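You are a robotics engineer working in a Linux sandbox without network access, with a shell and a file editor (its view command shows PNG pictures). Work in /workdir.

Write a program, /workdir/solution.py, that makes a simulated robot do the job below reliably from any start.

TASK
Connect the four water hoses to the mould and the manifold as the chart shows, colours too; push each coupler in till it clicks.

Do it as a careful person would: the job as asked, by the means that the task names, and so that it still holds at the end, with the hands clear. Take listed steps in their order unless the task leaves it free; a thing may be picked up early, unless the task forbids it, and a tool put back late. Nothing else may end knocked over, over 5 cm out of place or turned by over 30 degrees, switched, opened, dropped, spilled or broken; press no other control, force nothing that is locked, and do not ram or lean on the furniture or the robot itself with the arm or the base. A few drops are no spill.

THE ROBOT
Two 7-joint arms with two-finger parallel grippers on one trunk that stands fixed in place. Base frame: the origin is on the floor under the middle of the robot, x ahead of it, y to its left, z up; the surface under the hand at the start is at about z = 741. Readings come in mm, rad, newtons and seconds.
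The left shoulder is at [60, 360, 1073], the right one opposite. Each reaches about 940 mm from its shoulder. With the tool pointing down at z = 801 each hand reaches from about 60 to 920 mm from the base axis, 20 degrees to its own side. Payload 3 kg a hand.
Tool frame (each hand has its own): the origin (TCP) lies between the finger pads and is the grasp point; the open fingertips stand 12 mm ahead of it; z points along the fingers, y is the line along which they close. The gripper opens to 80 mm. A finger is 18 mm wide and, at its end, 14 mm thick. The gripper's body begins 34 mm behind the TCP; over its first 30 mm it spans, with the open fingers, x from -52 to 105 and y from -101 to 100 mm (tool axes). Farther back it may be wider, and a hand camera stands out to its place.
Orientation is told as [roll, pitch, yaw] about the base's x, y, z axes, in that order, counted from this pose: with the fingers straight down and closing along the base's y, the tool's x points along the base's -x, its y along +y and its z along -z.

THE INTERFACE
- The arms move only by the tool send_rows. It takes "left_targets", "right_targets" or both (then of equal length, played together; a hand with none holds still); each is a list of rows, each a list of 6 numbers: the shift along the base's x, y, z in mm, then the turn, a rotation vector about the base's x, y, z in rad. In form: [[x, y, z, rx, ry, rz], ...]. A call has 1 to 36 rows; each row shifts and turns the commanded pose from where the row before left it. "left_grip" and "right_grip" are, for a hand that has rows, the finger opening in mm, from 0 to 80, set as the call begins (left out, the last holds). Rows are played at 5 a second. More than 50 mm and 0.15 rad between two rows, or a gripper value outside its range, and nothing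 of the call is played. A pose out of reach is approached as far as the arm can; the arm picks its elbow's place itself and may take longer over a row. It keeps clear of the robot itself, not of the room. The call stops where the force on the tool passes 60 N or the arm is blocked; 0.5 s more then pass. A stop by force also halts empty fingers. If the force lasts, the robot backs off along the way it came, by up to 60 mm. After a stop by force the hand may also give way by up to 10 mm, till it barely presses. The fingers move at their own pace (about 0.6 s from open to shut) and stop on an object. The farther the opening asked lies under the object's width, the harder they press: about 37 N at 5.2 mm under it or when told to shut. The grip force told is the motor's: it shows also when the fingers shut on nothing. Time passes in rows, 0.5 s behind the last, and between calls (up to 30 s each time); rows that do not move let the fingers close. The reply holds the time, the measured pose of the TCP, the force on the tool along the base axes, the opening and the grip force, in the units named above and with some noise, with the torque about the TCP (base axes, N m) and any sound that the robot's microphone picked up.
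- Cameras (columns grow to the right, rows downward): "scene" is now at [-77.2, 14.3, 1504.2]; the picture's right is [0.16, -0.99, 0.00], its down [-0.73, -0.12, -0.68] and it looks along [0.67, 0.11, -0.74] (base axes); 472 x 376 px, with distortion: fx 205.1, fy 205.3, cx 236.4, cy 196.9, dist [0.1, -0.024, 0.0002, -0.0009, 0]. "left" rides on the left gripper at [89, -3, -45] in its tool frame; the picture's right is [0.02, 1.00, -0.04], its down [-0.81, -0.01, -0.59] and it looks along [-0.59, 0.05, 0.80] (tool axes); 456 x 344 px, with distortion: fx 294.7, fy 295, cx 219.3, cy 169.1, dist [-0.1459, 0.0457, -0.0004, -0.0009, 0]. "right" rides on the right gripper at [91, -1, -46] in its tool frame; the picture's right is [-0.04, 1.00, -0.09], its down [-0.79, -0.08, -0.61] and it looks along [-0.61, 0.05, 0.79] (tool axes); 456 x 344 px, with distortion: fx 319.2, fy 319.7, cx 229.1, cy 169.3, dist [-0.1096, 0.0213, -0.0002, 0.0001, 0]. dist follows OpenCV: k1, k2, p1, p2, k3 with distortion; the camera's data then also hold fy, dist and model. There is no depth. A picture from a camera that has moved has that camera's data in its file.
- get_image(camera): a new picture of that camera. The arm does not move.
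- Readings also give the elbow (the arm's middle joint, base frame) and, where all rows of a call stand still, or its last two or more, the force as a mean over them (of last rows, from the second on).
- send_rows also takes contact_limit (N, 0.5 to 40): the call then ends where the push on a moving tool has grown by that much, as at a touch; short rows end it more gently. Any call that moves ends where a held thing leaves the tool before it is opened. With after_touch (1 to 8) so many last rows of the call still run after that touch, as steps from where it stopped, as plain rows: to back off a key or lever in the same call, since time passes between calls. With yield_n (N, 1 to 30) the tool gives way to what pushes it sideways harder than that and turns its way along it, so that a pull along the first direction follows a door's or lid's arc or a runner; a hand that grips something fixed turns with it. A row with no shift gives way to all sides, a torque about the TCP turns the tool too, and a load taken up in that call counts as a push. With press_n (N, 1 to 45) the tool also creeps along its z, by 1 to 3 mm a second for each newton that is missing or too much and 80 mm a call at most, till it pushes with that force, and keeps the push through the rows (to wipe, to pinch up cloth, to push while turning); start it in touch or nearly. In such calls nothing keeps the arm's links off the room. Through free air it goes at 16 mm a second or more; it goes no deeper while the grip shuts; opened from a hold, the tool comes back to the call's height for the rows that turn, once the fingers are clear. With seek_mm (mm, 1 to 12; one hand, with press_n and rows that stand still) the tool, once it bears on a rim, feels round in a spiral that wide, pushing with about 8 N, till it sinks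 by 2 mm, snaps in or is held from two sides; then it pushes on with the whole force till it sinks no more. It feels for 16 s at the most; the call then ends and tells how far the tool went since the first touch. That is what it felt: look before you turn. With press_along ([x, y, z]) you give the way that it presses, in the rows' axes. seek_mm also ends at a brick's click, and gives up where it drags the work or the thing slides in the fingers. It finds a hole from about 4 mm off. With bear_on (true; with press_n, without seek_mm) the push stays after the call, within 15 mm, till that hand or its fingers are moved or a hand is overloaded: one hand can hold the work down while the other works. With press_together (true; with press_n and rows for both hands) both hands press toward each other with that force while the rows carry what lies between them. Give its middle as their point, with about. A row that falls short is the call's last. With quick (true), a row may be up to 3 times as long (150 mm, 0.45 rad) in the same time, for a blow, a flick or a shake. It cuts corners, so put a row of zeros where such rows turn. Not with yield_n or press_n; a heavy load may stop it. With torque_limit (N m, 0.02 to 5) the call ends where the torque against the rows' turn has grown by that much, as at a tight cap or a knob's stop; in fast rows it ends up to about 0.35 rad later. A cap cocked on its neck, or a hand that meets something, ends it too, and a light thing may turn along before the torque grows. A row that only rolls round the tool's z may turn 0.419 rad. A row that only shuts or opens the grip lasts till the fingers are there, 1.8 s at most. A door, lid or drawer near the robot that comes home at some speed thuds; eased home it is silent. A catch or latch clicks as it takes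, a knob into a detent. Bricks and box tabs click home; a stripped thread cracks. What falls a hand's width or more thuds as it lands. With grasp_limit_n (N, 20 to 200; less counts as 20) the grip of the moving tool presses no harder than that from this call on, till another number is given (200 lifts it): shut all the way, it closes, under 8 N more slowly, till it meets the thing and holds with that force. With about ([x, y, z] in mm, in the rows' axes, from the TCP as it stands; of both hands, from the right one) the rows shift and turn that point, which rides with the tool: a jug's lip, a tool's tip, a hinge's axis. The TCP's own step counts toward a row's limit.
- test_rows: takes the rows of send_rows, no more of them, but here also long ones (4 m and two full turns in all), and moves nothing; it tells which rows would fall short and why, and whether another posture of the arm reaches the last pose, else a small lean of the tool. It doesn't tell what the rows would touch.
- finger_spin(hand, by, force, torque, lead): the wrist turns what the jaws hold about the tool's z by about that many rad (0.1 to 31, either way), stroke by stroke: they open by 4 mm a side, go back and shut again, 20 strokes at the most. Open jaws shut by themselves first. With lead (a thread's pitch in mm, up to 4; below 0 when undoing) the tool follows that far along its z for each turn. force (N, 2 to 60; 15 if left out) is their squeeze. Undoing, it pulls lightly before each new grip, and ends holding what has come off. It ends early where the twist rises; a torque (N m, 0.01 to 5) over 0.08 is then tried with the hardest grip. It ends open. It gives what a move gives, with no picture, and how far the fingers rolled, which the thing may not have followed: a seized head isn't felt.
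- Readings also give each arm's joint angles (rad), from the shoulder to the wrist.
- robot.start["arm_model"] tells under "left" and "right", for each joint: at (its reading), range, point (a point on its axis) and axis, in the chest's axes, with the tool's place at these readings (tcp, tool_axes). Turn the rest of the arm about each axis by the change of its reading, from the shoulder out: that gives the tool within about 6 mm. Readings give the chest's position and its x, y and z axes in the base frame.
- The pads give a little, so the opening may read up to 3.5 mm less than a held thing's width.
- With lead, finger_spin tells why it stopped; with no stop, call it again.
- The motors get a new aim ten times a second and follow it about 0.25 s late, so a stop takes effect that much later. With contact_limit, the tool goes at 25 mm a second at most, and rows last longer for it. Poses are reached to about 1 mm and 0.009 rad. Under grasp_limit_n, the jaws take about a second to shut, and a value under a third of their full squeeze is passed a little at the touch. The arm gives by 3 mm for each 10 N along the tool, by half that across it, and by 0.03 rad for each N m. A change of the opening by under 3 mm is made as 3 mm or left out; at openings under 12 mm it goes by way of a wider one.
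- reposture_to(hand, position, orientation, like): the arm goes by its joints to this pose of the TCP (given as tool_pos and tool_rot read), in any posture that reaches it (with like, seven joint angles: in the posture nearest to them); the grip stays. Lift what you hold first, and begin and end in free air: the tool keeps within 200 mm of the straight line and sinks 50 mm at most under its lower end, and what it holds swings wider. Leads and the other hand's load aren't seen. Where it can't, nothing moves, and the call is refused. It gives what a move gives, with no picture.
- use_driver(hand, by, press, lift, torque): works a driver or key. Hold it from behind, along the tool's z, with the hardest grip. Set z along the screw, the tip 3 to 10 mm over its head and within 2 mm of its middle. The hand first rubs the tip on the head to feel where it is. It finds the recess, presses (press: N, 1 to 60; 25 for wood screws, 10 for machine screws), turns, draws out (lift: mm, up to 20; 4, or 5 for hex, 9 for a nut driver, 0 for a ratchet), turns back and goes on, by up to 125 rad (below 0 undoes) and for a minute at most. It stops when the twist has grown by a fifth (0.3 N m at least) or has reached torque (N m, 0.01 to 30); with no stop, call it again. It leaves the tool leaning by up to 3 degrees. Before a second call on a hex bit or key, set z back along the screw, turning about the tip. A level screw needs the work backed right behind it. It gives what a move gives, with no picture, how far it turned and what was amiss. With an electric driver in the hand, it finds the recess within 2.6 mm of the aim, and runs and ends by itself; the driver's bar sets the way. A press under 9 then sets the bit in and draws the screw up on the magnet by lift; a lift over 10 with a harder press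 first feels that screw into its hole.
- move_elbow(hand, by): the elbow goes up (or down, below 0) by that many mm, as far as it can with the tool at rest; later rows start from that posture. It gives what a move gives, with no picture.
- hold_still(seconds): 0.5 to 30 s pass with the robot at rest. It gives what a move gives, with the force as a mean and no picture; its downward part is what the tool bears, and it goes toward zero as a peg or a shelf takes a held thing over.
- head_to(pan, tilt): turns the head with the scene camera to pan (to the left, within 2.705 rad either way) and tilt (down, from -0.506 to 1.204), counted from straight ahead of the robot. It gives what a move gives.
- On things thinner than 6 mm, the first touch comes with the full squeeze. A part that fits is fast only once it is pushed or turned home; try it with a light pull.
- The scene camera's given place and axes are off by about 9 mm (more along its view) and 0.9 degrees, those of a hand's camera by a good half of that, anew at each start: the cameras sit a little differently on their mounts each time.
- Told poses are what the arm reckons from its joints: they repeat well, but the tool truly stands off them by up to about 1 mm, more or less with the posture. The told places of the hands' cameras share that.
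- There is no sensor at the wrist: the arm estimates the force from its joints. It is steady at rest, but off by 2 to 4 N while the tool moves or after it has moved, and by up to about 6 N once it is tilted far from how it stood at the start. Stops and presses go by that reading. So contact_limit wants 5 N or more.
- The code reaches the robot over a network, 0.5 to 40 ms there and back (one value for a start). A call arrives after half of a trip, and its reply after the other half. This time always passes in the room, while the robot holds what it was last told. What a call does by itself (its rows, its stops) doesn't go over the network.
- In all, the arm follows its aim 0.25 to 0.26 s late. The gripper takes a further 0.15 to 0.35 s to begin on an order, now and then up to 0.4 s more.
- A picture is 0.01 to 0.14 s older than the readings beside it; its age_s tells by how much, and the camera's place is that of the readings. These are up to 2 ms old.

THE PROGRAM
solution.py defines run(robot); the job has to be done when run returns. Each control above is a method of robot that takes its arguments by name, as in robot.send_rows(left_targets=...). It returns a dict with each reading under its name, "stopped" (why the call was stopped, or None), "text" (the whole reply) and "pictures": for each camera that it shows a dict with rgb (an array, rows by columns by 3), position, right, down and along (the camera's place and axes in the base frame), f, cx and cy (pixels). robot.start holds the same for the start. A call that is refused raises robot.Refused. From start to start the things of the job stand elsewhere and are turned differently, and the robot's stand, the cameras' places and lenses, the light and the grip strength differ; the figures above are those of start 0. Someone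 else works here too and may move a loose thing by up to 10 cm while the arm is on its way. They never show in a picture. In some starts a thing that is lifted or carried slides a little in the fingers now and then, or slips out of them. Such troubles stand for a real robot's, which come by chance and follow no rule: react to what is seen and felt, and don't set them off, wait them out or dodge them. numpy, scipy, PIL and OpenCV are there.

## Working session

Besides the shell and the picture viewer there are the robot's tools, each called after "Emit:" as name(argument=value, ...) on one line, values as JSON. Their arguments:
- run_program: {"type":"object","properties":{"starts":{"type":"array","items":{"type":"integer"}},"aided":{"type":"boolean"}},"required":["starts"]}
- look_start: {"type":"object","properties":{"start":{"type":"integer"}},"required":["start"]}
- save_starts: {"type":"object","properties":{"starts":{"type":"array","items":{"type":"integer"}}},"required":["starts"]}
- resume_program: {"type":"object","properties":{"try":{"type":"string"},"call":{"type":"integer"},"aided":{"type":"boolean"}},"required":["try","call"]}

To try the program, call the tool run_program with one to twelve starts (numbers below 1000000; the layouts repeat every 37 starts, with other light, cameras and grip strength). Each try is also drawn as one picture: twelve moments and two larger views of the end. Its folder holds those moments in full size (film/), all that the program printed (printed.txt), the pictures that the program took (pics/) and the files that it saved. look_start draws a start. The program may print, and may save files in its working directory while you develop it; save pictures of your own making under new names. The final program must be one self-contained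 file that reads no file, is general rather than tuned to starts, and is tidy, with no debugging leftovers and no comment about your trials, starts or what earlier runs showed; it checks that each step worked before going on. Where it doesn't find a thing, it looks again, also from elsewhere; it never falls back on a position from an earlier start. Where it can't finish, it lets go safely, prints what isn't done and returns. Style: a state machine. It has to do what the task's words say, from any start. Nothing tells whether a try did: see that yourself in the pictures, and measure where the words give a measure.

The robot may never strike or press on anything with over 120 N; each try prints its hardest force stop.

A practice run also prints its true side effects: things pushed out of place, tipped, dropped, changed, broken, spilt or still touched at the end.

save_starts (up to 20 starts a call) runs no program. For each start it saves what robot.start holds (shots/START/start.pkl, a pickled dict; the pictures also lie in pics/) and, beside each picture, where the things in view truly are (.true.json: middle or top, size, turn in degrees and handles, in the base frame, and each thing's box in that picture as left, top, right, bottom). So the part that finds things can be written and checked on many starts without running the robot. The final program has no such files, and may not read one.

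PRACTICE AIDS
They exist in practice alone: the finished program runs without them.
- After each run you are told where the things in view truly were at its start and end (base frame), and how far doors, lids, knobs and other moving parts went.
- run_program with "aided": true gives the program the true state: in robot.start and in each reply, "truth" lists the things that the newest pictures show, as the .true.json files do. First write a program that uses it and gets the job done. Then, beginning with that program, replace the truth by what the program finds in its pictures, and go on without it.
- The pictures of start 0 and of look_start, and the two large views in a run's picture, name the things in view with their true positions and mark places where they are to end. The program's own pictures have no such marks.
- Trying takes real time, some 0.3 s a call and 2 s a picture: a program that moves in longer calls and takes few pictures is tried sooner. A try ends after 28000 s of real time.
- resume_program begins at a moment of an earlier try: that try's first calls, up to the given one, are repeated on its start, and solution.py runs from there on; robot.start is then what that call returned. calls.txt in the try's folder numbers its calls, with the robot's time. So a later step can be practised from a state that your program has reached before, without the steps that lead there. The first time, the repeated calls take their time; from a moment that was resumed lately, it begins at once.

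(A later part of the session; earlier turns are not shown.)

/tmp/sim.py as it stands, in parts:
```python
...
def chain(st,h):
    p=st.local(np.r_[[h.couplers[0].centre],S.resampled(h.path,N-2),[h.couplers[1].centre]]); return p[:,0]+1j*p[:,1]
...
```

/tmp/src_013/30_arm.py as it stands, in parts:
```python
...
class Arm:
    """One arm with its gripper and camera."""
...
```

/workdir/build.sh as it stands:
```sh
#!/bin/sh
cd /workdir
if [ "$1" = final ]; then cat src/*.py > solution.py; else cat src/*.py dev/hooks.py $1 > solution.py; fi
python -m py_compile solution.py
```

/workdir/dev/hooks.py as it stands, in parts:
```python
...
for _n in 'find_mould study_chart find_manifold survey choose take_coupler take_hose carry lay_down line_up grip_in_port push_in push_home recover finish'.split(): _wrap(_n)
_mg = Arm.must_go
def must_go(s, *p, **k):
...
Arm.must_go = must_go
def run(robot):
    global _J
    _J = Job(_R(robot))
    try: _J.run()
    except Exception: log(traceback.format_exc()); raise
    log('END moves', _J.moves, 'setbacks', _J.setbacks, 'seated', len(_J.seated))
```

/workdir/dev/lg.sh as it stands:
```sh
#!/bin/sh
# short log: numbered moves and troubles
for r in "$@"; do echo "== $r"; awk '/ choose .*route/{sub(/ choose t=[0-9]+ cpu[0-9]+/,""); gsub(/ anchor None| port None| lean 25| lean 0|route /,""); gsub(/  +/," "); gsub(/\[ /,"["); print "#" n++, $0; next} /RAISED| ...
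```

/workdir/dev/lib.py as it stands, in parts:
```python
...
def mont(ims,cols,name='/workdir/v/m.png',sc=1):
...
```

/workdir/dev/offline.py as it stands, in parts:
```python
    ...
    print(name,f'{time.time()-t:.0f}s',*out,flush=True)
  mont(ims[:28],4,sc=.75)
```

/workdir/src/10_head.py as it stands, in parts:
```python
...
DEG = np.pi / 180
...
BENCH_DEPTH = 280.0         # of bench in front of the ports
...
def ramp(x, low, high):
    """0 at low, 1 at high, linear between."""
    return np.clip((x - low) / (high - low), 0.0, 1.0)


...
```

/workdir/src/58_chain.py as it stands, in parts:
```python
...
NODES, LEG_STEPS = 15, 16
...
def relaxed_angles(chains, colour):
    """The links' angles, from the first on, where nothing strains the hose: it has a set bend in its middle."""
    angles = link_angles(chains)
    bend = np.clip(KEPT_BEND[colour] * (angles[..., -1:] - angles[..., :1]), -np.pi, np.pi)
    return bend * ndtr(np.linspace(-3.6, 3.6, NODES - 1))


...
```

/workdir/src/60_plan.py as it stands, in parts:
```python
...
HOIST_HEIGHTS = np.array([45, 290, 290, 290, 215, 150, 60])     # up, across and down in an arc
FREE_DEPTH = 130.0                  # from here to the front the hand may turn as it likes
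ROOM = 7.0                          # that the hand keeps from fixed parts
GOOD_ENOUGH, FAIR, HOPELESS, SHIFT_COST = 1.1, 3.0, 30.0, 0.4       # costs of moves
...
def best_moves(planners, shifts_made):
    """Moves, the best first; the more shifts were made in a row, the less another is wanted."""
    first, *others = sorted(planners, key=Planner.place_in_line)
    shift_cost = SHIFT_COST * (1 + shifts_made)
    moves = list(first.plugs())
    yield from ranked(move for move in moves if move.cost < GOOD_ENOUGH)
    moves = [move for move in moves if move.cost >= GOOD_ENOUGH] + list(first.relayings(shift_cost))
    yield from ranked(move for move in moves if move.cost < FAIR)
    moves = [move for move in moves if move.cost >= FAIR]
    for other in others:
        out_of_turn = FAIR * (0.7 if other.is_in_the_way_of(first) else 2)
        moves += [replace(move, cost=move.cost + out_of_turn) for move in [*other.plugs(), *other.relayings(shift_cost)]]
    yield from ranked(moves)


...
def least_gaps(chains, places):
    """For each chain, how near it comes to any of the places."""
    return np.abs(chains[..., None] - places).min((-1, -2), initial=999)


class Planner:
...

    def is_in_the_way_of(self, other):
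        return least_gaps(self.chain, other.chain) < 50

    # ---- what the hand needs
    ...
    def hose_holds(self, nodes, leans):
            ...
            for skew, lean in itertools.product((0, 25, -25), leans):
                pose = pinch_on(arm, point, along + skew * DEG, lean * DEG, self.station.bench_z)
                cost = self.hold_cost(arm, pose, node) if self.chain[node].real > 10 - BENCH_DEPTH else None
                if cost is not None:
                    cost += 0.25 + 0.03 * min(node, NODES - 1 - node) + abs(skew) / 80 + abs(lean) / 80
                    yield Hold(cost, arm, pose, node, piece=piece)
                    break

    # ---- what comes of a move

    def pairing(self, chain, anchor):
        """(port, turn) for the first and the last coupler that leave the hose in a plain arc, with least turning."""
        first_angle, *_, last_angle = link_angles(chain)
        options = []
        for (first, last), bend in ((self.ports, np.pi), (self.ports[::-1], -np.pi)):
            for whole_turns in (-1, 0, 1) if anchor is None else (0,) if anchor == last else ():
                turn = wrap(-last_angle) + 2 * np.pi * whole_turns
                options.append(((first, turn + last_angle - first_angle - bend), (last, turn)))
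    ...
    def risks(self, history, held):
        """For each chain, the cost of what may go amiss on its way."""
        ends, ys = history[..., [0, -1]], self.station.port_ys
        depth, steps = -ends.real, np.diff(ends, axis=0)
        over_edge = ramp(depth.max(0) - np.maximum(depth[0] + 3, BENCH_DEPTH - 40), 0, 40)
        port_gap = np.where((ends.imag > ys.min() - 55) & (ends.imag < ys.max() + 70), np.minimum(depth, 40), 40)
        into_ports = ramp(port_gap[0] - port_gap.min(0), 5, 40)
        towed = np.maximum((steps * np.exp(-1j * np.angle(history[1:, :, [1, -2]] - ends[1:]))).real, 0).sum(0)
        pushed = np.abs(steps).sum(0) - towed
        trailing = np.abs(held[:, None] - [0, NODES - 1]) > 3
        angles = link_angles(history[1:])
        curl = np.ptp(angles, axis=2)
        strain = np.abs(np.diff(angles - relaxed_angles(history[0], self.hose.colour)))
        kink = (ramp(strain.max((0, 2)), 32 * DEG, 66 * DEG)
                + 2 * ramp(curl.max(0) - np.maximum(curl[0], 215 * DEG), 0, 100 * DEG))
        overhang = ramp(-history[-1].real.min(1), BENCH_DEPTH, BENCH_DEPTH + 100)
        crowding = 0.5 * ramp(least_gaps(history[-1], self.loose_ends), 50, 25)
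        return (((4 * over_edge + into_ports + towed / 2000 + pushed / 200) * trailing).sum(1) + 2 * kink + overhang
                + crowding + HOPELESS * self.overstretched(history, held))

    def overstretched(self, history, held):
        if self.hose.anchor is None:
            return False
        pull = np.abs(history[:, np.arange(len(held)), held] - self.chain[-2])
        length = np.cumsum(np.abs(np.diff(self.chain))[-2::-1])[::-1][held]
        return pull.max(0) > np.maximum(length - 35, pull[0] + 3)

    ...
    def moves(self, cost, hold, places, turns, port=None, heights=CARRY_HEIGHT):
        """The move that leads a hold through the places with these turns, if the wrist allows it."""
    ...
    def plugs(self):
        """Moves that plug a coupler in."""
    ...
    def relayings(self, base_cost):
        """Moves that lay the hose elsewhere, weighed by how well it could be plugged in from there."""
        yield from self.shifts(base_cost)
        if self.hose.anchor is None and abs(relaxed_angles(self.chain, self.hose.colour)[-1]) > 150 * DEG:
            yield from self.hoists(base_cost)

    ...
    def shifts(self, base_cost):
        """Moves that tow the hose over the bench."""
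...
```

View /workdir/v/m.png

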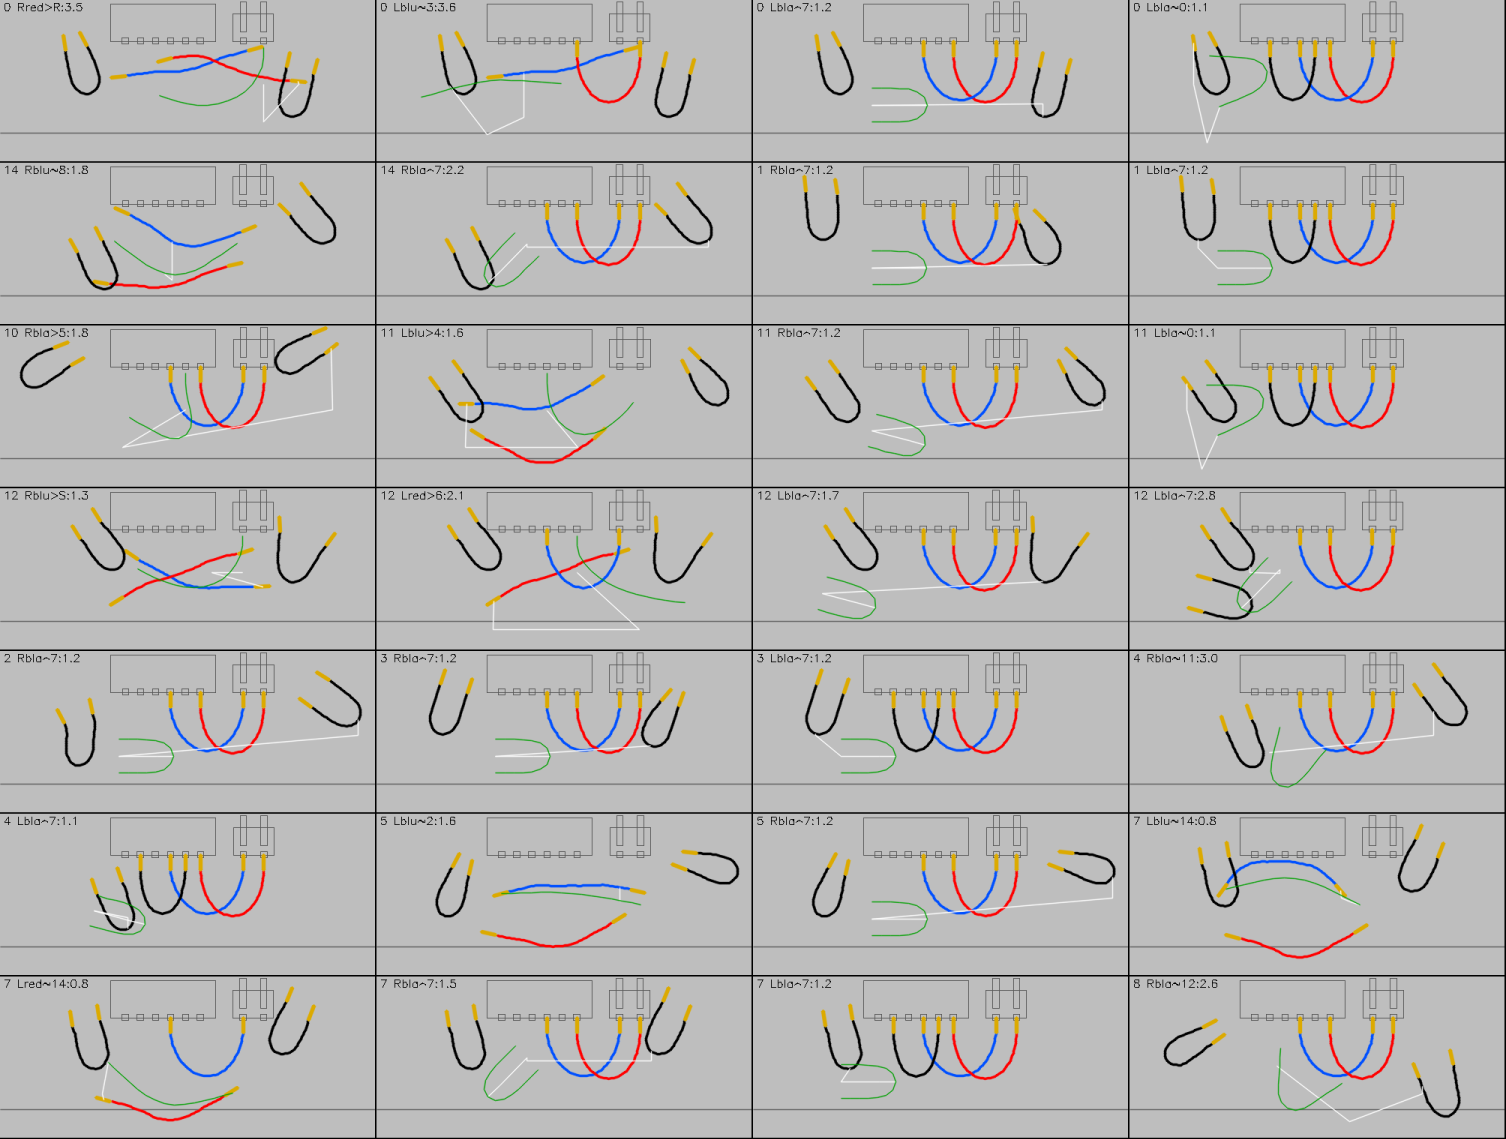

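Emit:
run_program(starts=[2,3], aided=true)

```text
start 2: the program ran to its end; ended at 762 s after 454 calls; force stops 0; side effects: none; picture: runs/014_start2/film.png
truly, at the start (base frame, mm): blue water hose middle [477.0, 39.0, 751.0]; blue hose coupler middle [556.0, 219.0, 755.0], turned -47.0 degrees; blue hose coupler middle [563.0, -140.0, 755.0], turned -132.0 degrees; red water hose middle [406.0, 40.0, 751.0]; red hose coupler middle [414.0, 264.0, 755.0], turned 3.0 degrees; red hose coupler middle [388.0, -184.0, 755.0], turned 173.0 degrees; black water hose middle [453.0, 371.0, 751.0]; black hose coupler middle [540.0, 441.0, 755.0], turned -63.0 degrees; black hose coupler middle [580.0, 347.0, 755.0], turned -71.0 degrees; black water hose middle [617.0, -454.0, 752.0]; black hose coupler middle [630.0, -335.0, 755.0], turned -32.0 degrees; black hose coupler middle [719.0, -386.0, 755.0], turned -32.0 degrees; water chart middle [896.0, 196.0, 879.0], turned -66.0 degrees
truly, at the end (base frame, mm): blue water hose middle [517.0, -29.0, 778.0]; blue hose coupler middle [616.0, 94.0, 798.0], turned -86.0 degrees; blue hose coupler middle [631.0, -139.0, 798.0], turned -86.0 degrees; red water hose middle [516.0, -110.0, 781.0]; red hose coupler middle [622.0, -2.0, 798.0], turned -86.0 degrees; red hose coupler middle [635.0, -205.0, 798.0], turned -86.0 degrees; black water hose middle [503.0, 202.0, 787.0]; black hose coupler middle [608.0, 237.0, 798.0], turned -86.0 degrees; black hose coupler middle [613.0, 142.0, 798.0], turned -86.0 degrees; black water hose middle [509.0, 111.0, 784.0]; black hose coupler middle [610.0, 190.0, 798.0], turned -86.0 degrees; black hose coupler middle [619.0, 46.0, 798.0],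 turned -86.0 degrees
All four hoses are connected.

start 3: the program ran to its end; ended at 968 s after 546 calls; force stops 0; side effects: none; picture: runs/014_start3/film.png
truly, at the start (base frame, mm): blue water hose middle [536.0, -25.0, 739.0]; blue hose coupler middle [581.0, 194.0, 745.0], turned -13.0 degrees; blue hose coupler middle [510.0, -247.0, 743.0], turned 174.0 degrees; red water hose middle [390.0, -116.0, 739.0]; red hose coupler middle [491.0, 62.0, 743.0], turned -46.0 degrees; red hose coupler middle [437.0, -311.0, 743.0], turned -143.0 degrees; black water hose middle [628.0, 247.0, 740.0]; black hose coupler middle [748.0, 246.0, 743.0], turned -112.0 degrees; black hose coupler middle [713.0, 163.0, 743.0], turned -112.0 degrees; black water hose middle [551.0, -433.0, 740.0]; black hose coupler middle [654.0, -465.0, 743.0], turned -133.0 degrees; black hose coupler middle [638.0, -511.0, 743.0], turned -112.0 degrees
truly, at the end (base frame, mm): blue water hose middle [544.0, -192.0, 766.0]; blue hose coupler middle [658.0, -82.0, 787.0], turned -93.0 degrees; blue hose coupler middle [644.0, -314.0, 787.0], turned -93.0 degrees; red water hose middle [534.0, -273.0, 770.0]; red hose coupler middle [652.0, -178.0, 787.0], turned -93.0 degrees; red hose coupler middle [641.0, -380.0, 787.0], turned -93.0 degrees; black water hose middle [554.0, 20.0, 774.0]; black hose coupler middle [666.0, 62.0, 787.0], turned -93.0 degrees; black hose coupler middle [660.0, -34.0, 787.0], turned -93.0 degrees; black water hose middle [553.0, -52.0, 772.0]; black hose coupler middle [663.0, 14.0, 787.0], turned -93.0 degrees; black hose coupler middle [655.0, -130.0, 787.0], turned -93.0 degrees
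All four hoses are connected.
```

```bash
cd /workdir && dev/lg.sh 014_start2 014_start3 | cut -c1-200; ls runs/014_start2/pics | grep scene | head -20
```

```text
== 014_start2
#0 73 right blue node 0 port 6 cost 0.5 [-79 -251]@-49 [-130 -254]@-49 [-190 -157]@-24 [-130 -257]@-0
#1 120 left blue node 0 anchor 6 port 3 cost 0.4 [-145 63]@71 [-143 67]@71 [-130 -24]@-0 [-130 -24]@-0
#2 158 right red node 0 port 7 cost 0.5 [-254 -284]@-101 [-255 -288]@-101 [-130 -323]@-101 [-130 -323]@0
#3 195 left red node 0 anchor 7 port 5 cost 0.4 [-240 -14]@94 [-241 -10]@94 [-130 -120]@0 [-130 -120]@0
#4 236 right black node 7 cost 1.2 [-80 -628]@-31 [-130 -628]@-31 [-195 140]@-0 [-195 140]@-0 [-195 140]@-0 [-195 17]@-0 [-195 -35]@-0
#5 281 left black node 0 port 4 cost 0.5 [-122 128]@79 [-130 132]@79 [-130 128]@79 [-130 -72]@0
#6 326 left black node 0 anchor 4 port 1 cost 0.4 [-227 115]@94 [-227 119]@94 [-130 72]@-0 [-130 72]@-0
    reposture left
#7 370 left black node 14 port 2 cost 0.6 [-36 231]@11 [-130 232]@11 [-130 124]@11 [-130 24]@-0
#8 410 left black node 0 anchor 2 port 0 cost 0.4 [-136 197]@64 [-134 200]@64 [-130 120]@0 [-130 120]@0
    reposture left
END moves 9 setbacks 0 seated 8
== 014_start3
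#0 73 right blue node 14 port 6 cost 1.0 [-149 -194]@-94 [-150 -198]@-94 [-190 -457]@-94 [-130 -257]@0
    call 96  heard=None F=[-3.5, 0.1, -1.2] at [ -17.3 -256.8   58.9] w=18.8
96 push_home t=151 cpu0 
    reposture right
#1 118 right blue node 0 anchor 6 port 3 cost 0.4 [-134 6]@48 [-131 9]@48 [-130 -24]@0 [-130 -24]@0
    call 142 heard=None F=[-4.7, -0.1, -2.0] at [-17.9 -23.7  59.7] w=18.8
142 push_home t=234 cpu0 
#2 163 right red node 14 port 7 cost 0.4 [-223 -262]@-49 [-220 -265]@-49 [-130 -323]@0 [-130 -323]@0
    call 188 heard=None F=[-8.5, 1.9, -6.1] at [ -17.2 -323.1   59.2] w=18.8
188 push_home t=319 cpu0 
    reposture right
    reposture left
#3 213 left red node 0 anchor 7 port 5 cost 0.5 [-224 4]@101 [-225 8]@101 [-130 -120]@-0 [-130 -120]@-0
    call 240 heard=None F=[-3.3, 1.4, -1.3] at [ -16.7 -120.2   59.5] w=18.8
240 push_home t=414 cpu0 
#4 261 right black node 7 cost 1.2 [-162 -356]@-291 [-162 -356]@-291 [-195 140]@-180 [-195 140]@-180 [-195 140]@-180 [-195 17]@-180 [-195 -36]@-180
#5 306 left black node 0 port 4 cost 0.5 [-130 128]@86 [-130 132]@86 [-130 128]@86 [-130 -72]@-0
    call 334 heard=None F=[-5.8, 3.0, 0.8] at [-16.8 -72.1  59.4] w=18.8
334 push_home t=613 cpu0 
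#6 355 left black node 0 anchor 4 port 1 cost 0.4 [-238 124]@93 [-238 128]@93 [-130 72]@0 [-130 72]@0
    call 382 heard=None F=[-1.6, 1.0, -1.0] at [-17.   72.3  58.8] w=18.8
382 push_home t=689 cpu0 
    reposture left
#7 404 left black node 7 cost 1.2 [-123 322]@70 [-130 322]@70 [-195 240]@180 [-195 240]@180 [-195 240]@180 [-195 117]@180 [-195 64]@180
#8 448 left black node 0 port 2 cost 0.5 [-130 222]@86 [-130 226]@86 [-130 124]@43 [-130 24]@-0
    call 476 heard=None F=[-3.6, 2.9, 0.1] at [-17.   23.8  60. ] w=18.8
476 push_home t=870 cpu0 
#9 497 left black node 0 anchor 2 port 0 cost 0.4 [-234 219]@101 [-234 223]@101 [-130 120]@-0 [-130 120]@-0
    call 523 heard=None F=[-3.8, 1.6, -0.3] at [-16.9 119.8  59.3] w=18.8
523 push_home t=938 cpu0 
    reposture left
END moves 10 setbacks 0 seated 8
000_scene.json
000_scene.png
289_scene.json
289_scene.png
294_scene.json
294_scene.png
296_scene.json
296_scene.png
298_scene.json
298_scene.png
300_scene.json
300_scene.png
302_scene.json
302_scene.png
```

```bash
cd /workdir && python dev/mv.py 014_start2 4 5 014_start3 4 5 7 8 && python - <<'E'
import cv2,glob,numpy as np
a=cv2.imread('v/m.png')
ims=[cv2.imread(f)[60:270,130:340] for f in sorted(glob.glob('runs/014_start2/pics/*scene.png'))[1:]]
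b=np.hstack(ims); b=cv2.resize(b,(a.shape[1],int(b.shape[0]*a.shape[1]/b.shape[1])),interpolation=cv2.INTER_CUBIC)
cv2.imwrite('v/m.png',np.vstack([a,b]))
E
```

```text
(no output)
```

View /workdir/v/m.png

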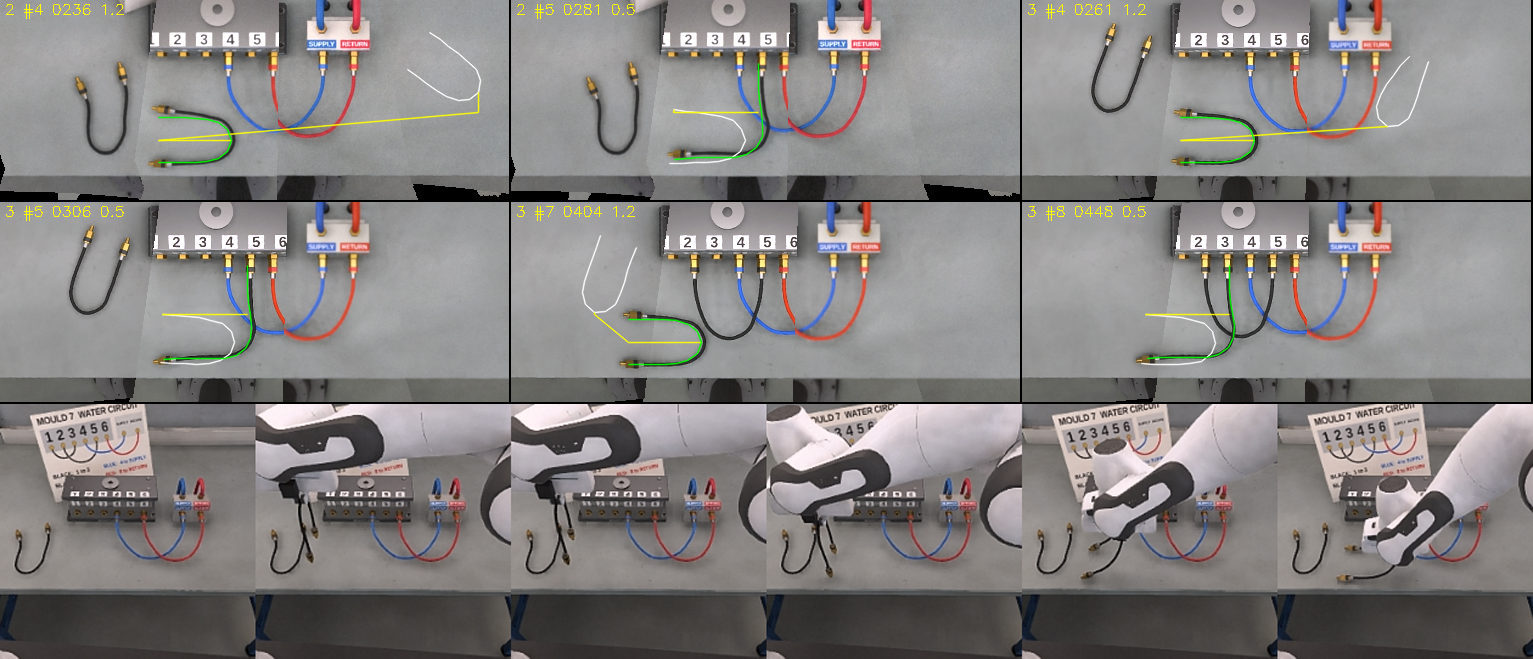

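```bash
cd /workdir && cat > dev/sub.py <<'E'
def sub(f,a,b,n=1):
    f={'h':'src/10_head.py','p':'src/20_picture.py','a':'src/30_arm.py','o':'src/40_ports.py','c':'src/50_coupler.py','s':'src/55_survey.py','n':'src/58_chain.py','P':'src/60_plan.py','J':'src/70_job.py'}.get(f,f)
    s=open(f).read(); assert s.count(a)>=1,(f,a); open(f,'w').write(s.replace(a,b) if n==0 else s.replace(a,b,n))
E
python - <<'E'
import sys; sys.path.insert(0,'dev')
from sub import sub
sub('P','''        costs = (base_cost + 1.5 * ramp(least_gaps(results[:, [0, -1]], self.obstacles), 55, 10)
                 + ramp(least_gaps(results, self.obstacles), 30, 5) + self.prospects(results))''','''        ends = results[:, [0, -1]]
        splayed = -ends.real.mean(1) + 0.85 * np.ptp(ends.real, axis=1)
        costs = (base_cost + self.prospects(results) + 3 * ramp(splayed, BENCH_DEPTH - 45, BENCH_DEPTH)
                 + ramp(self.gaps(ends).min(1), 55, 10) + 0.5 * ramp(self.gaps(results).min(1), 30, 5))''')
sub('P','''def least_gaps(chains, places):
    """For each chain, how near it comes to any of the places."""
    return np.abs(chains[..., None] - places).min((-1, -2), initial=999)
''','''def gaps_to(targets, places):
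    """How far each of the places is from the nearest target."""
    tree = KDTree(np.c_[targets.real, targets.imag])
    return tree.query(np.stack([places.real, places.imag], axis=-1))[0]
''')
sub('P',"self.gaps(","gaps_to(self.obstacles, ",0)
sub('P',"least_gaps(self.chain, other.chain) < 50","gaps_to(self.chain, other.chain).min() < 50")
sub('P',"least_gaps(history[-1], self.loose_ends)","gaps_to(self.loose_ends, history[-1]).min(1)")
sub('h',"import ConvexHull","import ConvexHull, KDTree")
sub('P','''        trailing = np.abs''','''        over_hoses = (np.abs(steps) * (gaps_to(self.obstacles, ends[1:]) < 15)).sum(0)
        trailing = np.abs''')
sub('P','''        return (((4 * over_edge + into_ports + towed / 2000 + pushed / 200) * trailing).sum(1) + 2 * kink + overhang
                + crowding + HOPELESS * self.overstretched(history, held))''','''        of_ends = 4 * over_edge + into_ports + towed / 2000 + pushed / 200 + over_hoses / 100
        return (of_ends * trailing).sum(1) + 2 * kink + overhang + crowding + HOPELESS * self.overstretched(history, held)''')
sub('P',"def hose_holds(self, nodes, leans):","def hose_holds(self, nodes, leans, deepest):")
sub('P',"self.chain[node].real > 10 - BENCH_DEPTH","-self.chain[node].real < deepest")
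sub('P','''        nodes = range(middle - 1, middle + 2)
        for hold in [*self.hose_holds(nodes, (0, 15, -15)), *self.hose_holds(nodes, [30])]:
''','''        holds = [hold for leans in ((0, 15, -15), (30,))
                 for hold in self.hose_holds(range(MIDDLE - 1, MIDDLE + 2), leans, BENCH_DEPTH + 35)]
        for hold in holds:
''')
sub('P',"middle, angles = NODES // 2, relaxed_angles","angles = relaxed_angles")
sub('P',"shape[middle]","shape[MIDDLE]",0)
sub('P',"abs(node - middle)","abs(node - MIDDLE)")
sub('n',"NODES, LEG_STEPS = 15, 16","NODES, MIDDLE, LEG_STEPS = 15, 7, 16")
sub('P',"        holds = list(self.hose_holds(range(2, NODES - (2 if self.hose.anchor is None else 6)), (0, 15, -15, 30)))","""        nodes = range(2, NODES - 2 if self.hose.anchor is None else MIDDLE + 2)
        holds = list(self.hose_holds(nodes, (0, 15, -15, 30), BENCH_DEPTH - 10))""")
sub('P','''        if self.hose.anchor is None and abs(relaxed_angles(self.chain, self.hose.colour)[-1]) > 150 * DEG:
''','''        if self.is_free_u:
''')
sub('P','''        self.obstacles = np''','''        self.is_free_u = hose.anchor is None and abs(relaxed_angles(self.chain, hose.colour)[-1]) > 150 * DEG
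        self.obstacles = np''')
sub('P','''        costs = (base_cost + self.risks(history, held) + np.abs(np.diff(places)).sum(1) / 3000
                 + ramp(np.abs(results - history[-1]).max(1), 8, 50) + self.prospects(results))''','''        prospects = self.prospects(results)
        if self.is_free_u:
            bends = results[:, MIDDLE]
            hoisting = HOIST_COST + 2 * ramp(-bends.real, 150, 90) + 2 * ramp(gaps_to(self.obstacles, bends), 60, 30)
            prospects = np.minimum(prospects, hoisting)
        costs = (base_cost + self.risks(history, held) + np.abs(np.diff(places)).sum(1) / 3000
                 + ramp(np.abs(results - history[-1]).max(1), 8, 50) + prospects)''')
sub('P',"GOOD_ENOUGH, FAIR, HOPELESS, SHIFT_COST = 1.1, 3.0, 30.0, 0.4       # costs of moves","GOOD_ENOUGH, FAIR, HOPELESS = 1.1, 3.0, 30.0        # costs of moves\nSHIFT_COST, HOIST_COST = 0.4, 1.0")
E
grep -n "def relayings" -A42 src/60_plan.py
```

```text
271:    def relayings(self, base_cost):
272-        """Moves that lay the hose elsewhere, weighed by how well it could be plugged in from there."""
273-        yield from self.shifts(base_cost)
274-        if self.is_free_u:
275-            yield from self.hoists(base_cost)
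276-
277-    def hoists(self, base_cost):
278-        """Moves that lift a U-shaped hose clear of the bench by its bend, set its couplers down and lay it out."""
279-        angles = relaxed_angles(self.chain, self.hose.colour)
280-        shape = np.cumsum(np.r_[0, np.abs(np.diff(self.chain)) * np.exp(1j * angles)])
281-        shape = shape - shape[[0, -1]].mean()
282-        shape *= -abs(shape[MIDDLE]) / shape[MIDDLE]
283-        landings = -np.arange(70, 200, 25) + 1j * np.arange(-100, 320, 20)[:, None]
284-        results = landings.reshape(-1, 1, 1) + np.exp(1j * DEG * np.arange(-75, 91, 15))[:, None] * shape
285-        results = results[-results.real.min(2) < BENCH_DEPTH - 5]
286-        ends = results[:, [0, -1]]
287-        splayed = -ends.real.mean(1) + 0.85 * np.ptp(ends.real, axis=1)
288-        costs = (base_cost + self.prospects(results) + 3 * ramp(splayed, BENCH_DEPTH - 45, BENCH_DEPTH)
289-                 + ramp(gaps_to(self.obstacles, ends).min(1), 55, 10) + 0.5 * ramp(gaps_to(self.obstacles, results).min(1), 30, 5))
290-        holds = [hold for leans in ((0, 15, -15), (30,))
291-                 for hold in self.hose_holds(range(MIDDLE - 1, MIDDLE + 2), leans, BENCH_DEPTH + 35)]
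292-        for hold in holds:
293-            node, start = hold.node, self.chain[hold.node]
294-            entry = complex(np.clip(start.real, -190, -FREE_DEPTH), start.imag)
295-            for cost, result in zip(costs, results):
296-                landing, goal = result[[0, -1]].mean(), result[node]
297-                turn = np.angle((result[node + 1] - result[node - 1]) / (self.chain[node + 1] - self.chain[node - 1]))
298-                places = [start, entry, complex(min(landing.real, -FREE_DEPTH), landing.imag), landing, landing,
299-                          0.3 * landing + 0.7 * goal, goal]
300-                yield from self.moves(cost + 0.5 * abs(node - MIDDLE), hold, places, turn * (np.arange(7) > 1),
301-                                      heights=HOIST_HEIGHTS)
302-
303-    def shifts(self, base_cost):
304-        """Moves that tow the hose over the bench."""
305-        nodes = range(2, NODES - 2 if self.hose.anchor is None else MIDDLE + 2)
306-        holds = list(self.hose_holds(nodes, (0, 15, -15, 30), BENCH_DEPTH - 10))
307-        holds += list(self.coupler_holds()) * (1 + len(holds) // 3)
308-        if not holds:
309-            return
310-        holds = self.chance.choice(holds, SHIFT_SAMPLES)
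311-        held = np.array([hold.node for hold in holds])
312-        places = np.array([self.shift_places(self.chain[node]) for node in held])
313-        history = self.follow(np.tile(self.chain, (len(holds), 1)), held, places)
```

```bash
cd /workdir && python - <<'E'
import sys; sys.path.insert(0,'dev')
from sub import sub
sub('P','''        yield from self.shifts(base_cost)
        if self.is_free_u:
            yield from self.hoists(base_cost)

    def hoists(self, base_cost):''','''        is_free_u = self.hose.anchor is None and abs(relaxed_angles(self.chain, self.hose.colour)[-1]) > 150 * DEG
        bend_holds = [hold for leans in ((0, 15, -15), (30,)) if is_free_u
                      for hold in self.hose_holds(range(MIDDLE - 1, MIDDLE + 2), leans, BENCH_DEPTH + 35)]
        yield from self.shifts(base_cost, to_free_the_bend=is_free_u and not bend_holds)
        if bend_holds:
            yield from self.hoists(base_cost, bend_holds)

    def hoists(self, base_cost, holds):''')
sub('P','''        holds = [hold for leans in ((0, 15, -15), (30,))
                 for hold in self.hose_holds(range(MIDDLE - 1, MIDDLE + 2), leans, BENCH_DEPTH + 35)]
        for hold''','''        for hold''')
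sub('P','''        self.is_free_u = hose.anchor is None and abs(relaxed_angles(self.chain, hose.colour)[-1]) > 150 * DEG
''','')
sub('P',"def shifts(self, base_cost):","def shifts(self, base_cost, to_free_the_bend):")
sub('P',"        if self.is_free_u:\n","        if to_free_the_bend:\n")
sub('P','''        ends = results[:, [0, -1]]
''','''        ends, gaps = results[:, [0, -1]], gaps_to(self.obstacles, results)
''')
sub('P',"ramp(gaps_to(self.obstacles, ends).min(1), 55, 10) + 0.5 * ramp(gaps_to(self.obstacles, results).min(1), 30, 5))","ramp(gaps[:, [0, -1]].min(1), 55, 10) + 0.5 * ramp(gaps.min(1), 30, 5))")
s=open('dev/offline.py').read().replace("mont(ims[:28],4,sc=.75)","mont(ims[:16],4,os.environ.get('OUT','/workdir/v/m.png'),sc=.75)"); open('dev/offline.py','w').write(s)
s=open('dev/hooks.py').read(); a=s.index("_mg = Arm.must_go"); s=s[:a]+s[s.index("def run(robot):"):]; open('dev/hooks.py','w').write(s)
E
export OMP_NUM_THREADS=1 OPENBLAS_NUM_THREADS=1; OUT=/tmp/o1.png python dev/offline.py 14 10 12 2 & OUT=/tmp/o2.png python dev/offline.py 4 7 8 1; wait; python -c "
import cv2,numpy as np
cv2.imwrite('/workdir/v/m.png',np.vstack([cv2.imread('/tmp/o1.png'),cv2.imread('/tmp/o2.png')]))"
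```

```text
14 40s Rblu~8:1.8 Rblu>S:0.6 Lblu>4:0.6 Rred>R:1.2 Lred>6:0.5 Rbla^7:1.8 Rbla>5:0.6 Lbla>2:0.4 Lbla>3:0.6 Lbla>1:0.5
1 48s Rblu>S:0.5 Lblu>4:0.4 Lred>6:0.6 Rred>R:0.9 Rbla^7:1.2 Lbla>5:0.5 Lbla>2:0.4 Lbla^7:1.2 Lbla>3:0.5 Lbla>1:0.4
10 23s Rblu>S:0.9 Lblu>4:0.5 Rred>R:1.1 Lred>6:0.5 Rbla^6:2.1 Lbla>5:0.5 Lbla>2:0.4 Lbla>3:0.9 Lbla>1:0.4
12 65s Rblu>S:1.4 Lblu>4:0.9 Lred~14:2.5 Rred>R:0.6 Lred>6:0.4 Rbla^7:1.7 Lbla>5:0.5 Lbla>2:0.4 Lbla^7:1.2 Lbla>3:0.5 Lbla>1:0.4
4 98s Rblu>S:0.4 Lblu>4:0.4 Rred>R:0.8 Lred>6:0.4 Rbla~11:4.1 Lbla>2:2.0 Rbla>5:0.4 Lbla^7:1.2 Lbla>3:0.5 Lbla>1:0.4
2 27s Rblu>S:0.5 Lblu>4:0.4 Rred>R:0.5 Lred>6:0.4 Rbla^7:1.3 Lbla>5:0.5 Lbla>2:0.4 Lbla>3:0.6 Lbla>1:0.4
7 62s Lblu~14:1.1 Rblu>S:0.8 Lblu>4:0.5 Lred~14:0.8 Rred>R:0.6 Lred>6:0.5 Rbla^7:1.5 Lbla>5:0.6 Lbla>2:0.4 Lbla^7:1.2 Lbla>3:0.6 Lbla>1:0.4
8 26s Rblu>S:0.5 Lblu>4:0.4 Rred>R:0.5 Lred>6:0.5 Rbla^7:1.3 Lbla>5:0.6 Lbla>2:0.4 Lbla>3:0.7 Lbla>1:0.4
```

View /workdir/v/m.png

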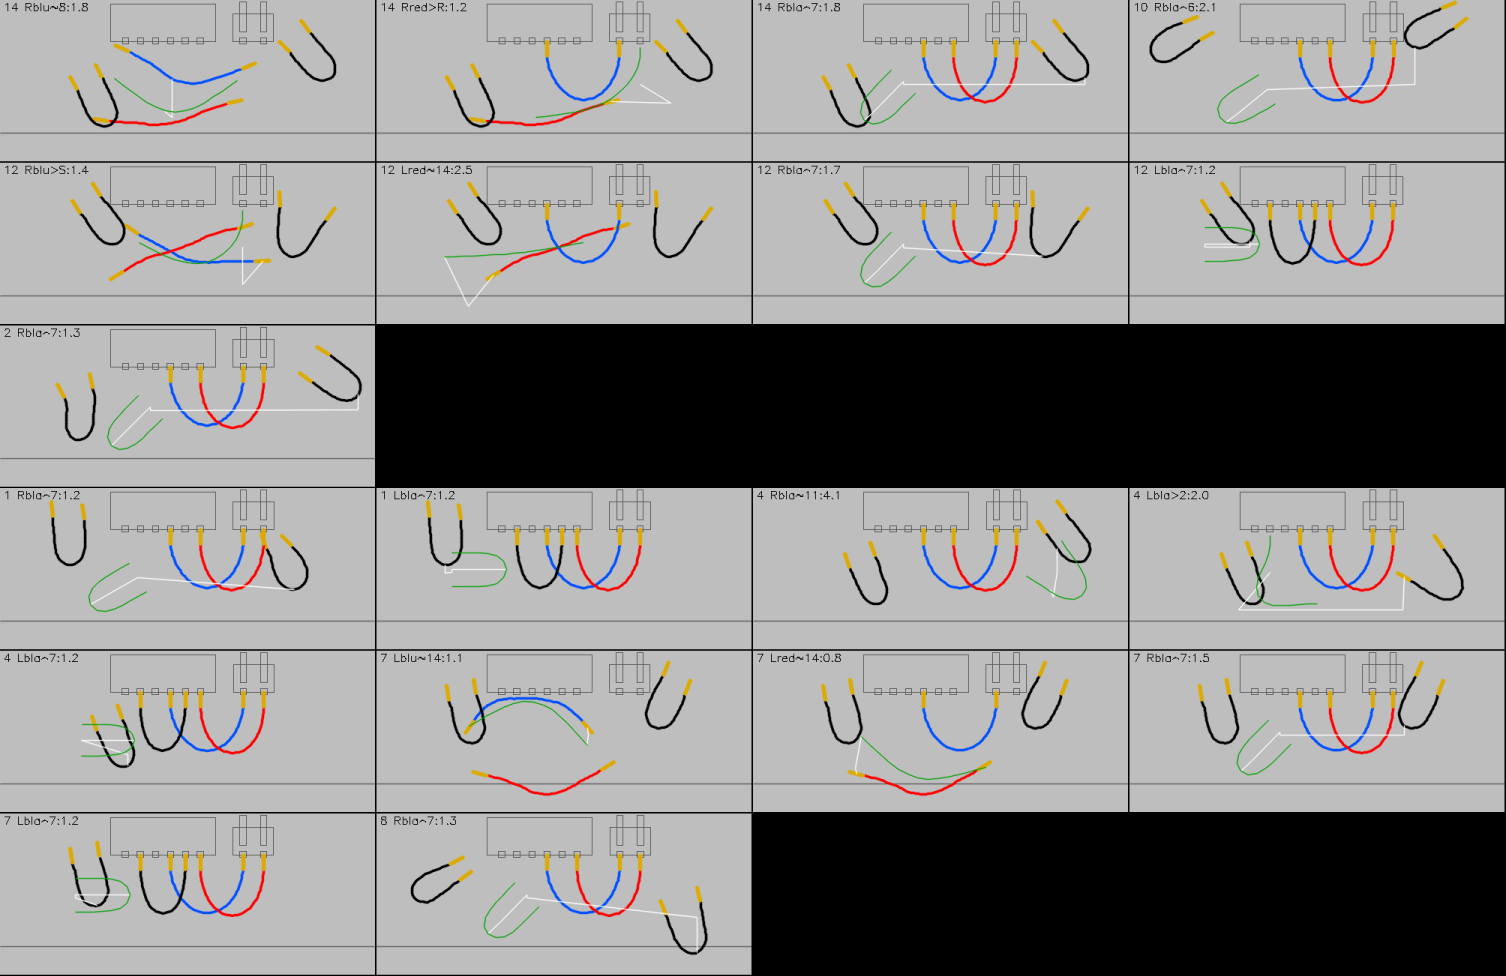

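```bash
cd /workdir && python - <<'E'
import sys; sys.path.insert(0,'dev')
from sub import sub
sub('P','''        out_of_turn = FAIR * (0.7 if other.is_in_the_way_of(first) else 2)
        moves += [replace(move, cost=move.cost + out_of_turn) for move in [*other.plugs(), *other.relayings(shift_cost)]]
''','''        moves += other.moves_out_of_turn(first, shift_cost)
''')
sub('P','''    def is_in_the_way_of(self, other):
        return gaps_to(self.chain, other.chain).min() < 50
''','''    def moves_out_of_turn(self, first, base_cost):
        """Moves for this hose while the first in line cannot go on; they cost less if it lies in that one's way."""
        ys = self.chain.imag
        in_the_way = gaps_to(self.chain, first.chain).min() < 50 or (first.is_free_u and np.abs(ys).min() < 220)
        if in_the_way and self.bend_holds():
            return self.hoists(base_cost + 1.5, ASIDE_YS[int(ys.mean() > 0)], to_plug=False)
        return [replace(move, cost=move.cost + (2 if in_the_way and not self.is_free_u else 6))
                for move in [*self.plugs(), *self.relayings(base_cost)]]
''')
sub('P','''        self.obstacles = np''','''        self.is_free_u = hose.colour == "black" and hose.anchor is None
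        self.obstacles = np''')
s=open('src/60_plan.py').read()
a=s.index("        is_free_u = self.hose.anchor is None and"); b=s.index("    def shifts(")
s=s[:a]+'''        return [*self.shifts(base_cost), *self.hoists(base_cost, STAGE_YS, to_plug=True)]

    def hoists(self, base_cost, ys, to_plug):
        """Moves that lift a U-shaped hose clear by its bend, set its couplers down between ys and lay it out."""
        holds = self.bend_holds()
        if not holds:
            return
        angles = relaxed_angles(self.chain, self.hose.colour)
        shape = np.cumsum(np.r_[0, np.abs(np.diff(self.chain)) * np.exp(1j * np.pi * angles / abs(angles[-1]))])
        shape -= shape[[0, -1]].mean()
        shape *= -abs(shape[MIDDLE]) / shape[MIDDLE]
        landings = -np.arange(70, 200, 25) + 1j * np.arange(*ys, 20)[:, None]
        results = landings.reshape(-1, 1, 1) + np.exp(1j * DEG * np.arange(-75, 91, 15))[:, None] * shape
        results = results[-results.real.min(2) < BENCH_DEPTH - 5]
        ends, gaps = results[:, [0, -1]], gaps_to(self.obstacles, results)
        splayed = -ends.real.mean(1) + 0.85 * np.ptp(ends.real, axis=1)
        costs = (base_cost + 3 * ramp(splayed, BENCH_DEPTH - 45, BENCH_DEPTH)
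                 + ramp(gaps[:, [0, -1]].min(1), 55, 10) + 0.5 * ramp(gaps.min(1), 30, 5)
                 + (self.prospects(results) if to_plug else ramp(gaps.min(1), 150, 0) + np.ptp(ends.real, axis=1) / 300))
        for hold in holds:
            node, start = hold.node, self.chain[hold.node]
            entry = complex(np.clip(start.real, -190, -FREE_DEPTH), start.imag)
            for cost, result in zip(costs, results):
                landing, goal = result[[0, -1]].mean(), result[node]
                turn = np.angle((result[node + 1] - result[node - 1]) / (self.chain[node + 1] - self.chain[node - 1]))
                places = [start, entry, complex(min(landing.real, -FREE_DEPTH), landing.imag), landing, landing,
                          0.3 * landing + 0.7 * goal, goal]
                yield from self.moves(cost + 0.5 * abs(node - MIDDLE), hold, places, turn * (np.arange(7) > 1),
                                      heights=HOIST_HEIGHTS)

'''+s[b:]
open('src/60_plan.py','w').write(s)
sub('P','''    # ---- what comes of a move
''','''    def bend_holds(self):
        return [hold for leans in ((0, 15, -15), (30,)) if self.is_free_u
                for hold in self.hose_holds(range(MIDDLE - 1, MIDDLE + 2), leans, BENCH_DEPTH + 35)]

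    # ---- what comes of a move
''')
sub('P',"def shifts(self, base_cost, to_free_the_bend):","def shifts(self, base_cost):")
sub('P',"        if to_free_the_bend:\n","        if self.is_free_u and not self.bend_holds():\n")
sub('P','''        over_edge = ramp(depth.max(0) - np.maximum(depth[0] + 3, BENCH_DEPTH - 40), 0, 40)''','''        doubt = np.minimum(0.1 * np.cumsum(np.abs(steps), axis=0), 50)
        over_edge = ramp((depth[1:] + doubt).max(0) - np.maximum(depth[0] + 3, BENCH_DEPTH - 35), 0, 50)''')
sub('P',"4 * over_edge","5 * over_edge")
sub('P',"1.1, 3.0, 30.0","1.1, 2.5, 30.0")
sub('P',"FREE_DEPTH = 130.0 ","STAGE_YS, ASIDE_YS = (-100, 320), [(-540, -460), (320, 400)]    # where hoisted hoses are laid\nFREE_DEPTH = 130.0 ")
E
export OMP_NUM_THREADS=1 OPENBLAS_NUM_THREADS=1; OUT=/tmp/o1.png python dev/offline.py 0 14 10 12 2 9 & OUT=/tmp/o2.png python dev/offline.py 4 7 8 1 11 5 3; wait; ./build.sh
```

```text
1 49s Rblu>S:0.5 Lblu>4:0.4 Lred>6:0.6 Rred>R:0.9 Rbla^7:1.2 Lbla>5:0.5 Lbla>2:0.4 Lbla^7:1.2 Lbla>3:0.5 Lbla>1:0.4
11 57s Lblu>4:1.6 Rblu>S:0.7 Rred>R:0.8 Lred>6:0.5 Rbla^7:1.3 Rbla>5:0.6 Lbla>2:0.4 Lbla~0:1.1 Lbla>3:0.6 Lbla>1:0.4
3 46s Rblu>S:1.0 Rblu>4:0.4 Rred>R:0.4 Lred>6:0.5 Rbla^7:1.3 Rbla>5:0.5 Lbla>2:0.4 Lbla^7:1.2 Lbla>3:0.6 Lbla>1:0.4
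0 167s Rred>R:3.6 Lred>6:0.9 Lblu~3:4.0 Lblu>4:2.2 Rblu>S:0.4 Rbla^7:1.3 Lbla>5:0.6 Lbla>2:0.4 Lbla^7:1.2 Lbla>3:0.5 Lbla>1:0.4
4 44s Rblu>S:0.4 Lblu>4:0.4 Rred>R:0.8 Lred>6:0.4 Lbla^7:2.5 Rbla^7:1.7 Lbla>5:0.5 Lbla>2:0.4 Lbla>3:0.7 Lbla>1:0.4
14 35s Rblu~8:1.8 Rblu>S:0.6 Lblu>4:0.6 Rred>R:1.3 Lred>6:0.5 Rbla^7:1.8 Rbla>5:0.6 Lbla>2:0.4 Lbla>3:0.6 Lbla>1:0.5
10 29s Rblu>S:0.9 Lblu>4:0.5 Rred~14:1.1 Rred>R:0.5 Lred>6:0.5 Rbla^6:2.1 Lbla>5:0.5 Lbla>2:0.4 Lbla>3:0.9 Lbla>1:0.4
5 38s Lblu~2:1.6 Rblu>S:0.5 Lblu>4:0.4 Lred~14:0.7 Rred>R:0.5 Lred>6:0.4 Rbla^7:1.3 Lbla>5:0.6 Lbla>2:0.4 Lbla>3:0.7 Lbla>1:0.4
7 59s Lblu~14:1.1 Rblu>S:0.8 Lblu>4:0.5 Lred~14:0.8 Rred>R:0.6 Lred>6:0.5 Rbla^7:1.5 Lbla>5:0.6 Lbla>2:0.4 Lbla^7:1.2 Lbla>3:0.6 Lbla>1:0.4
8 25s Rblu>S:0.5 Lblu>4:0.4 Rred>R:0.5 Lred>6:0.5 Rbla^7:1.3 Lbla>5:0.6 Lbla>2:0.4 Lbla>3:0.7 Lbla>1:0.4
12 110s Rblu>S:1.4 Lblu>4:0.9 Lred~14:3.2 Rred~2:2.2 Rred>R:0.5 Lred>6:0.4 Rbla^7:1.7 Lbla>5:0.5 Lbla>2:0.4 Lbla^7:1.2 Lbla>3:0.5 Lbla>1:0.4
2 26s Rblu>S:0.5 Lblu>4:0.4 Rred>R:0.6 Lred>6:0.4 Rbla^7:1.3 Lbla>5:0.5 Lbla>2:0.4 Lbla>3:0.6 Lbla>1:0.4
9 40s Lblu~11:2.1 Rblu>S:0.5 Lblu>4:0.5 Lred>6:1.4 Rred>R:0.4 Rbla^7:1.3 Lbla>5:0.5 Lbla>2:0.4 Lbla>3:0.8 Lbla>1:0.4
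```

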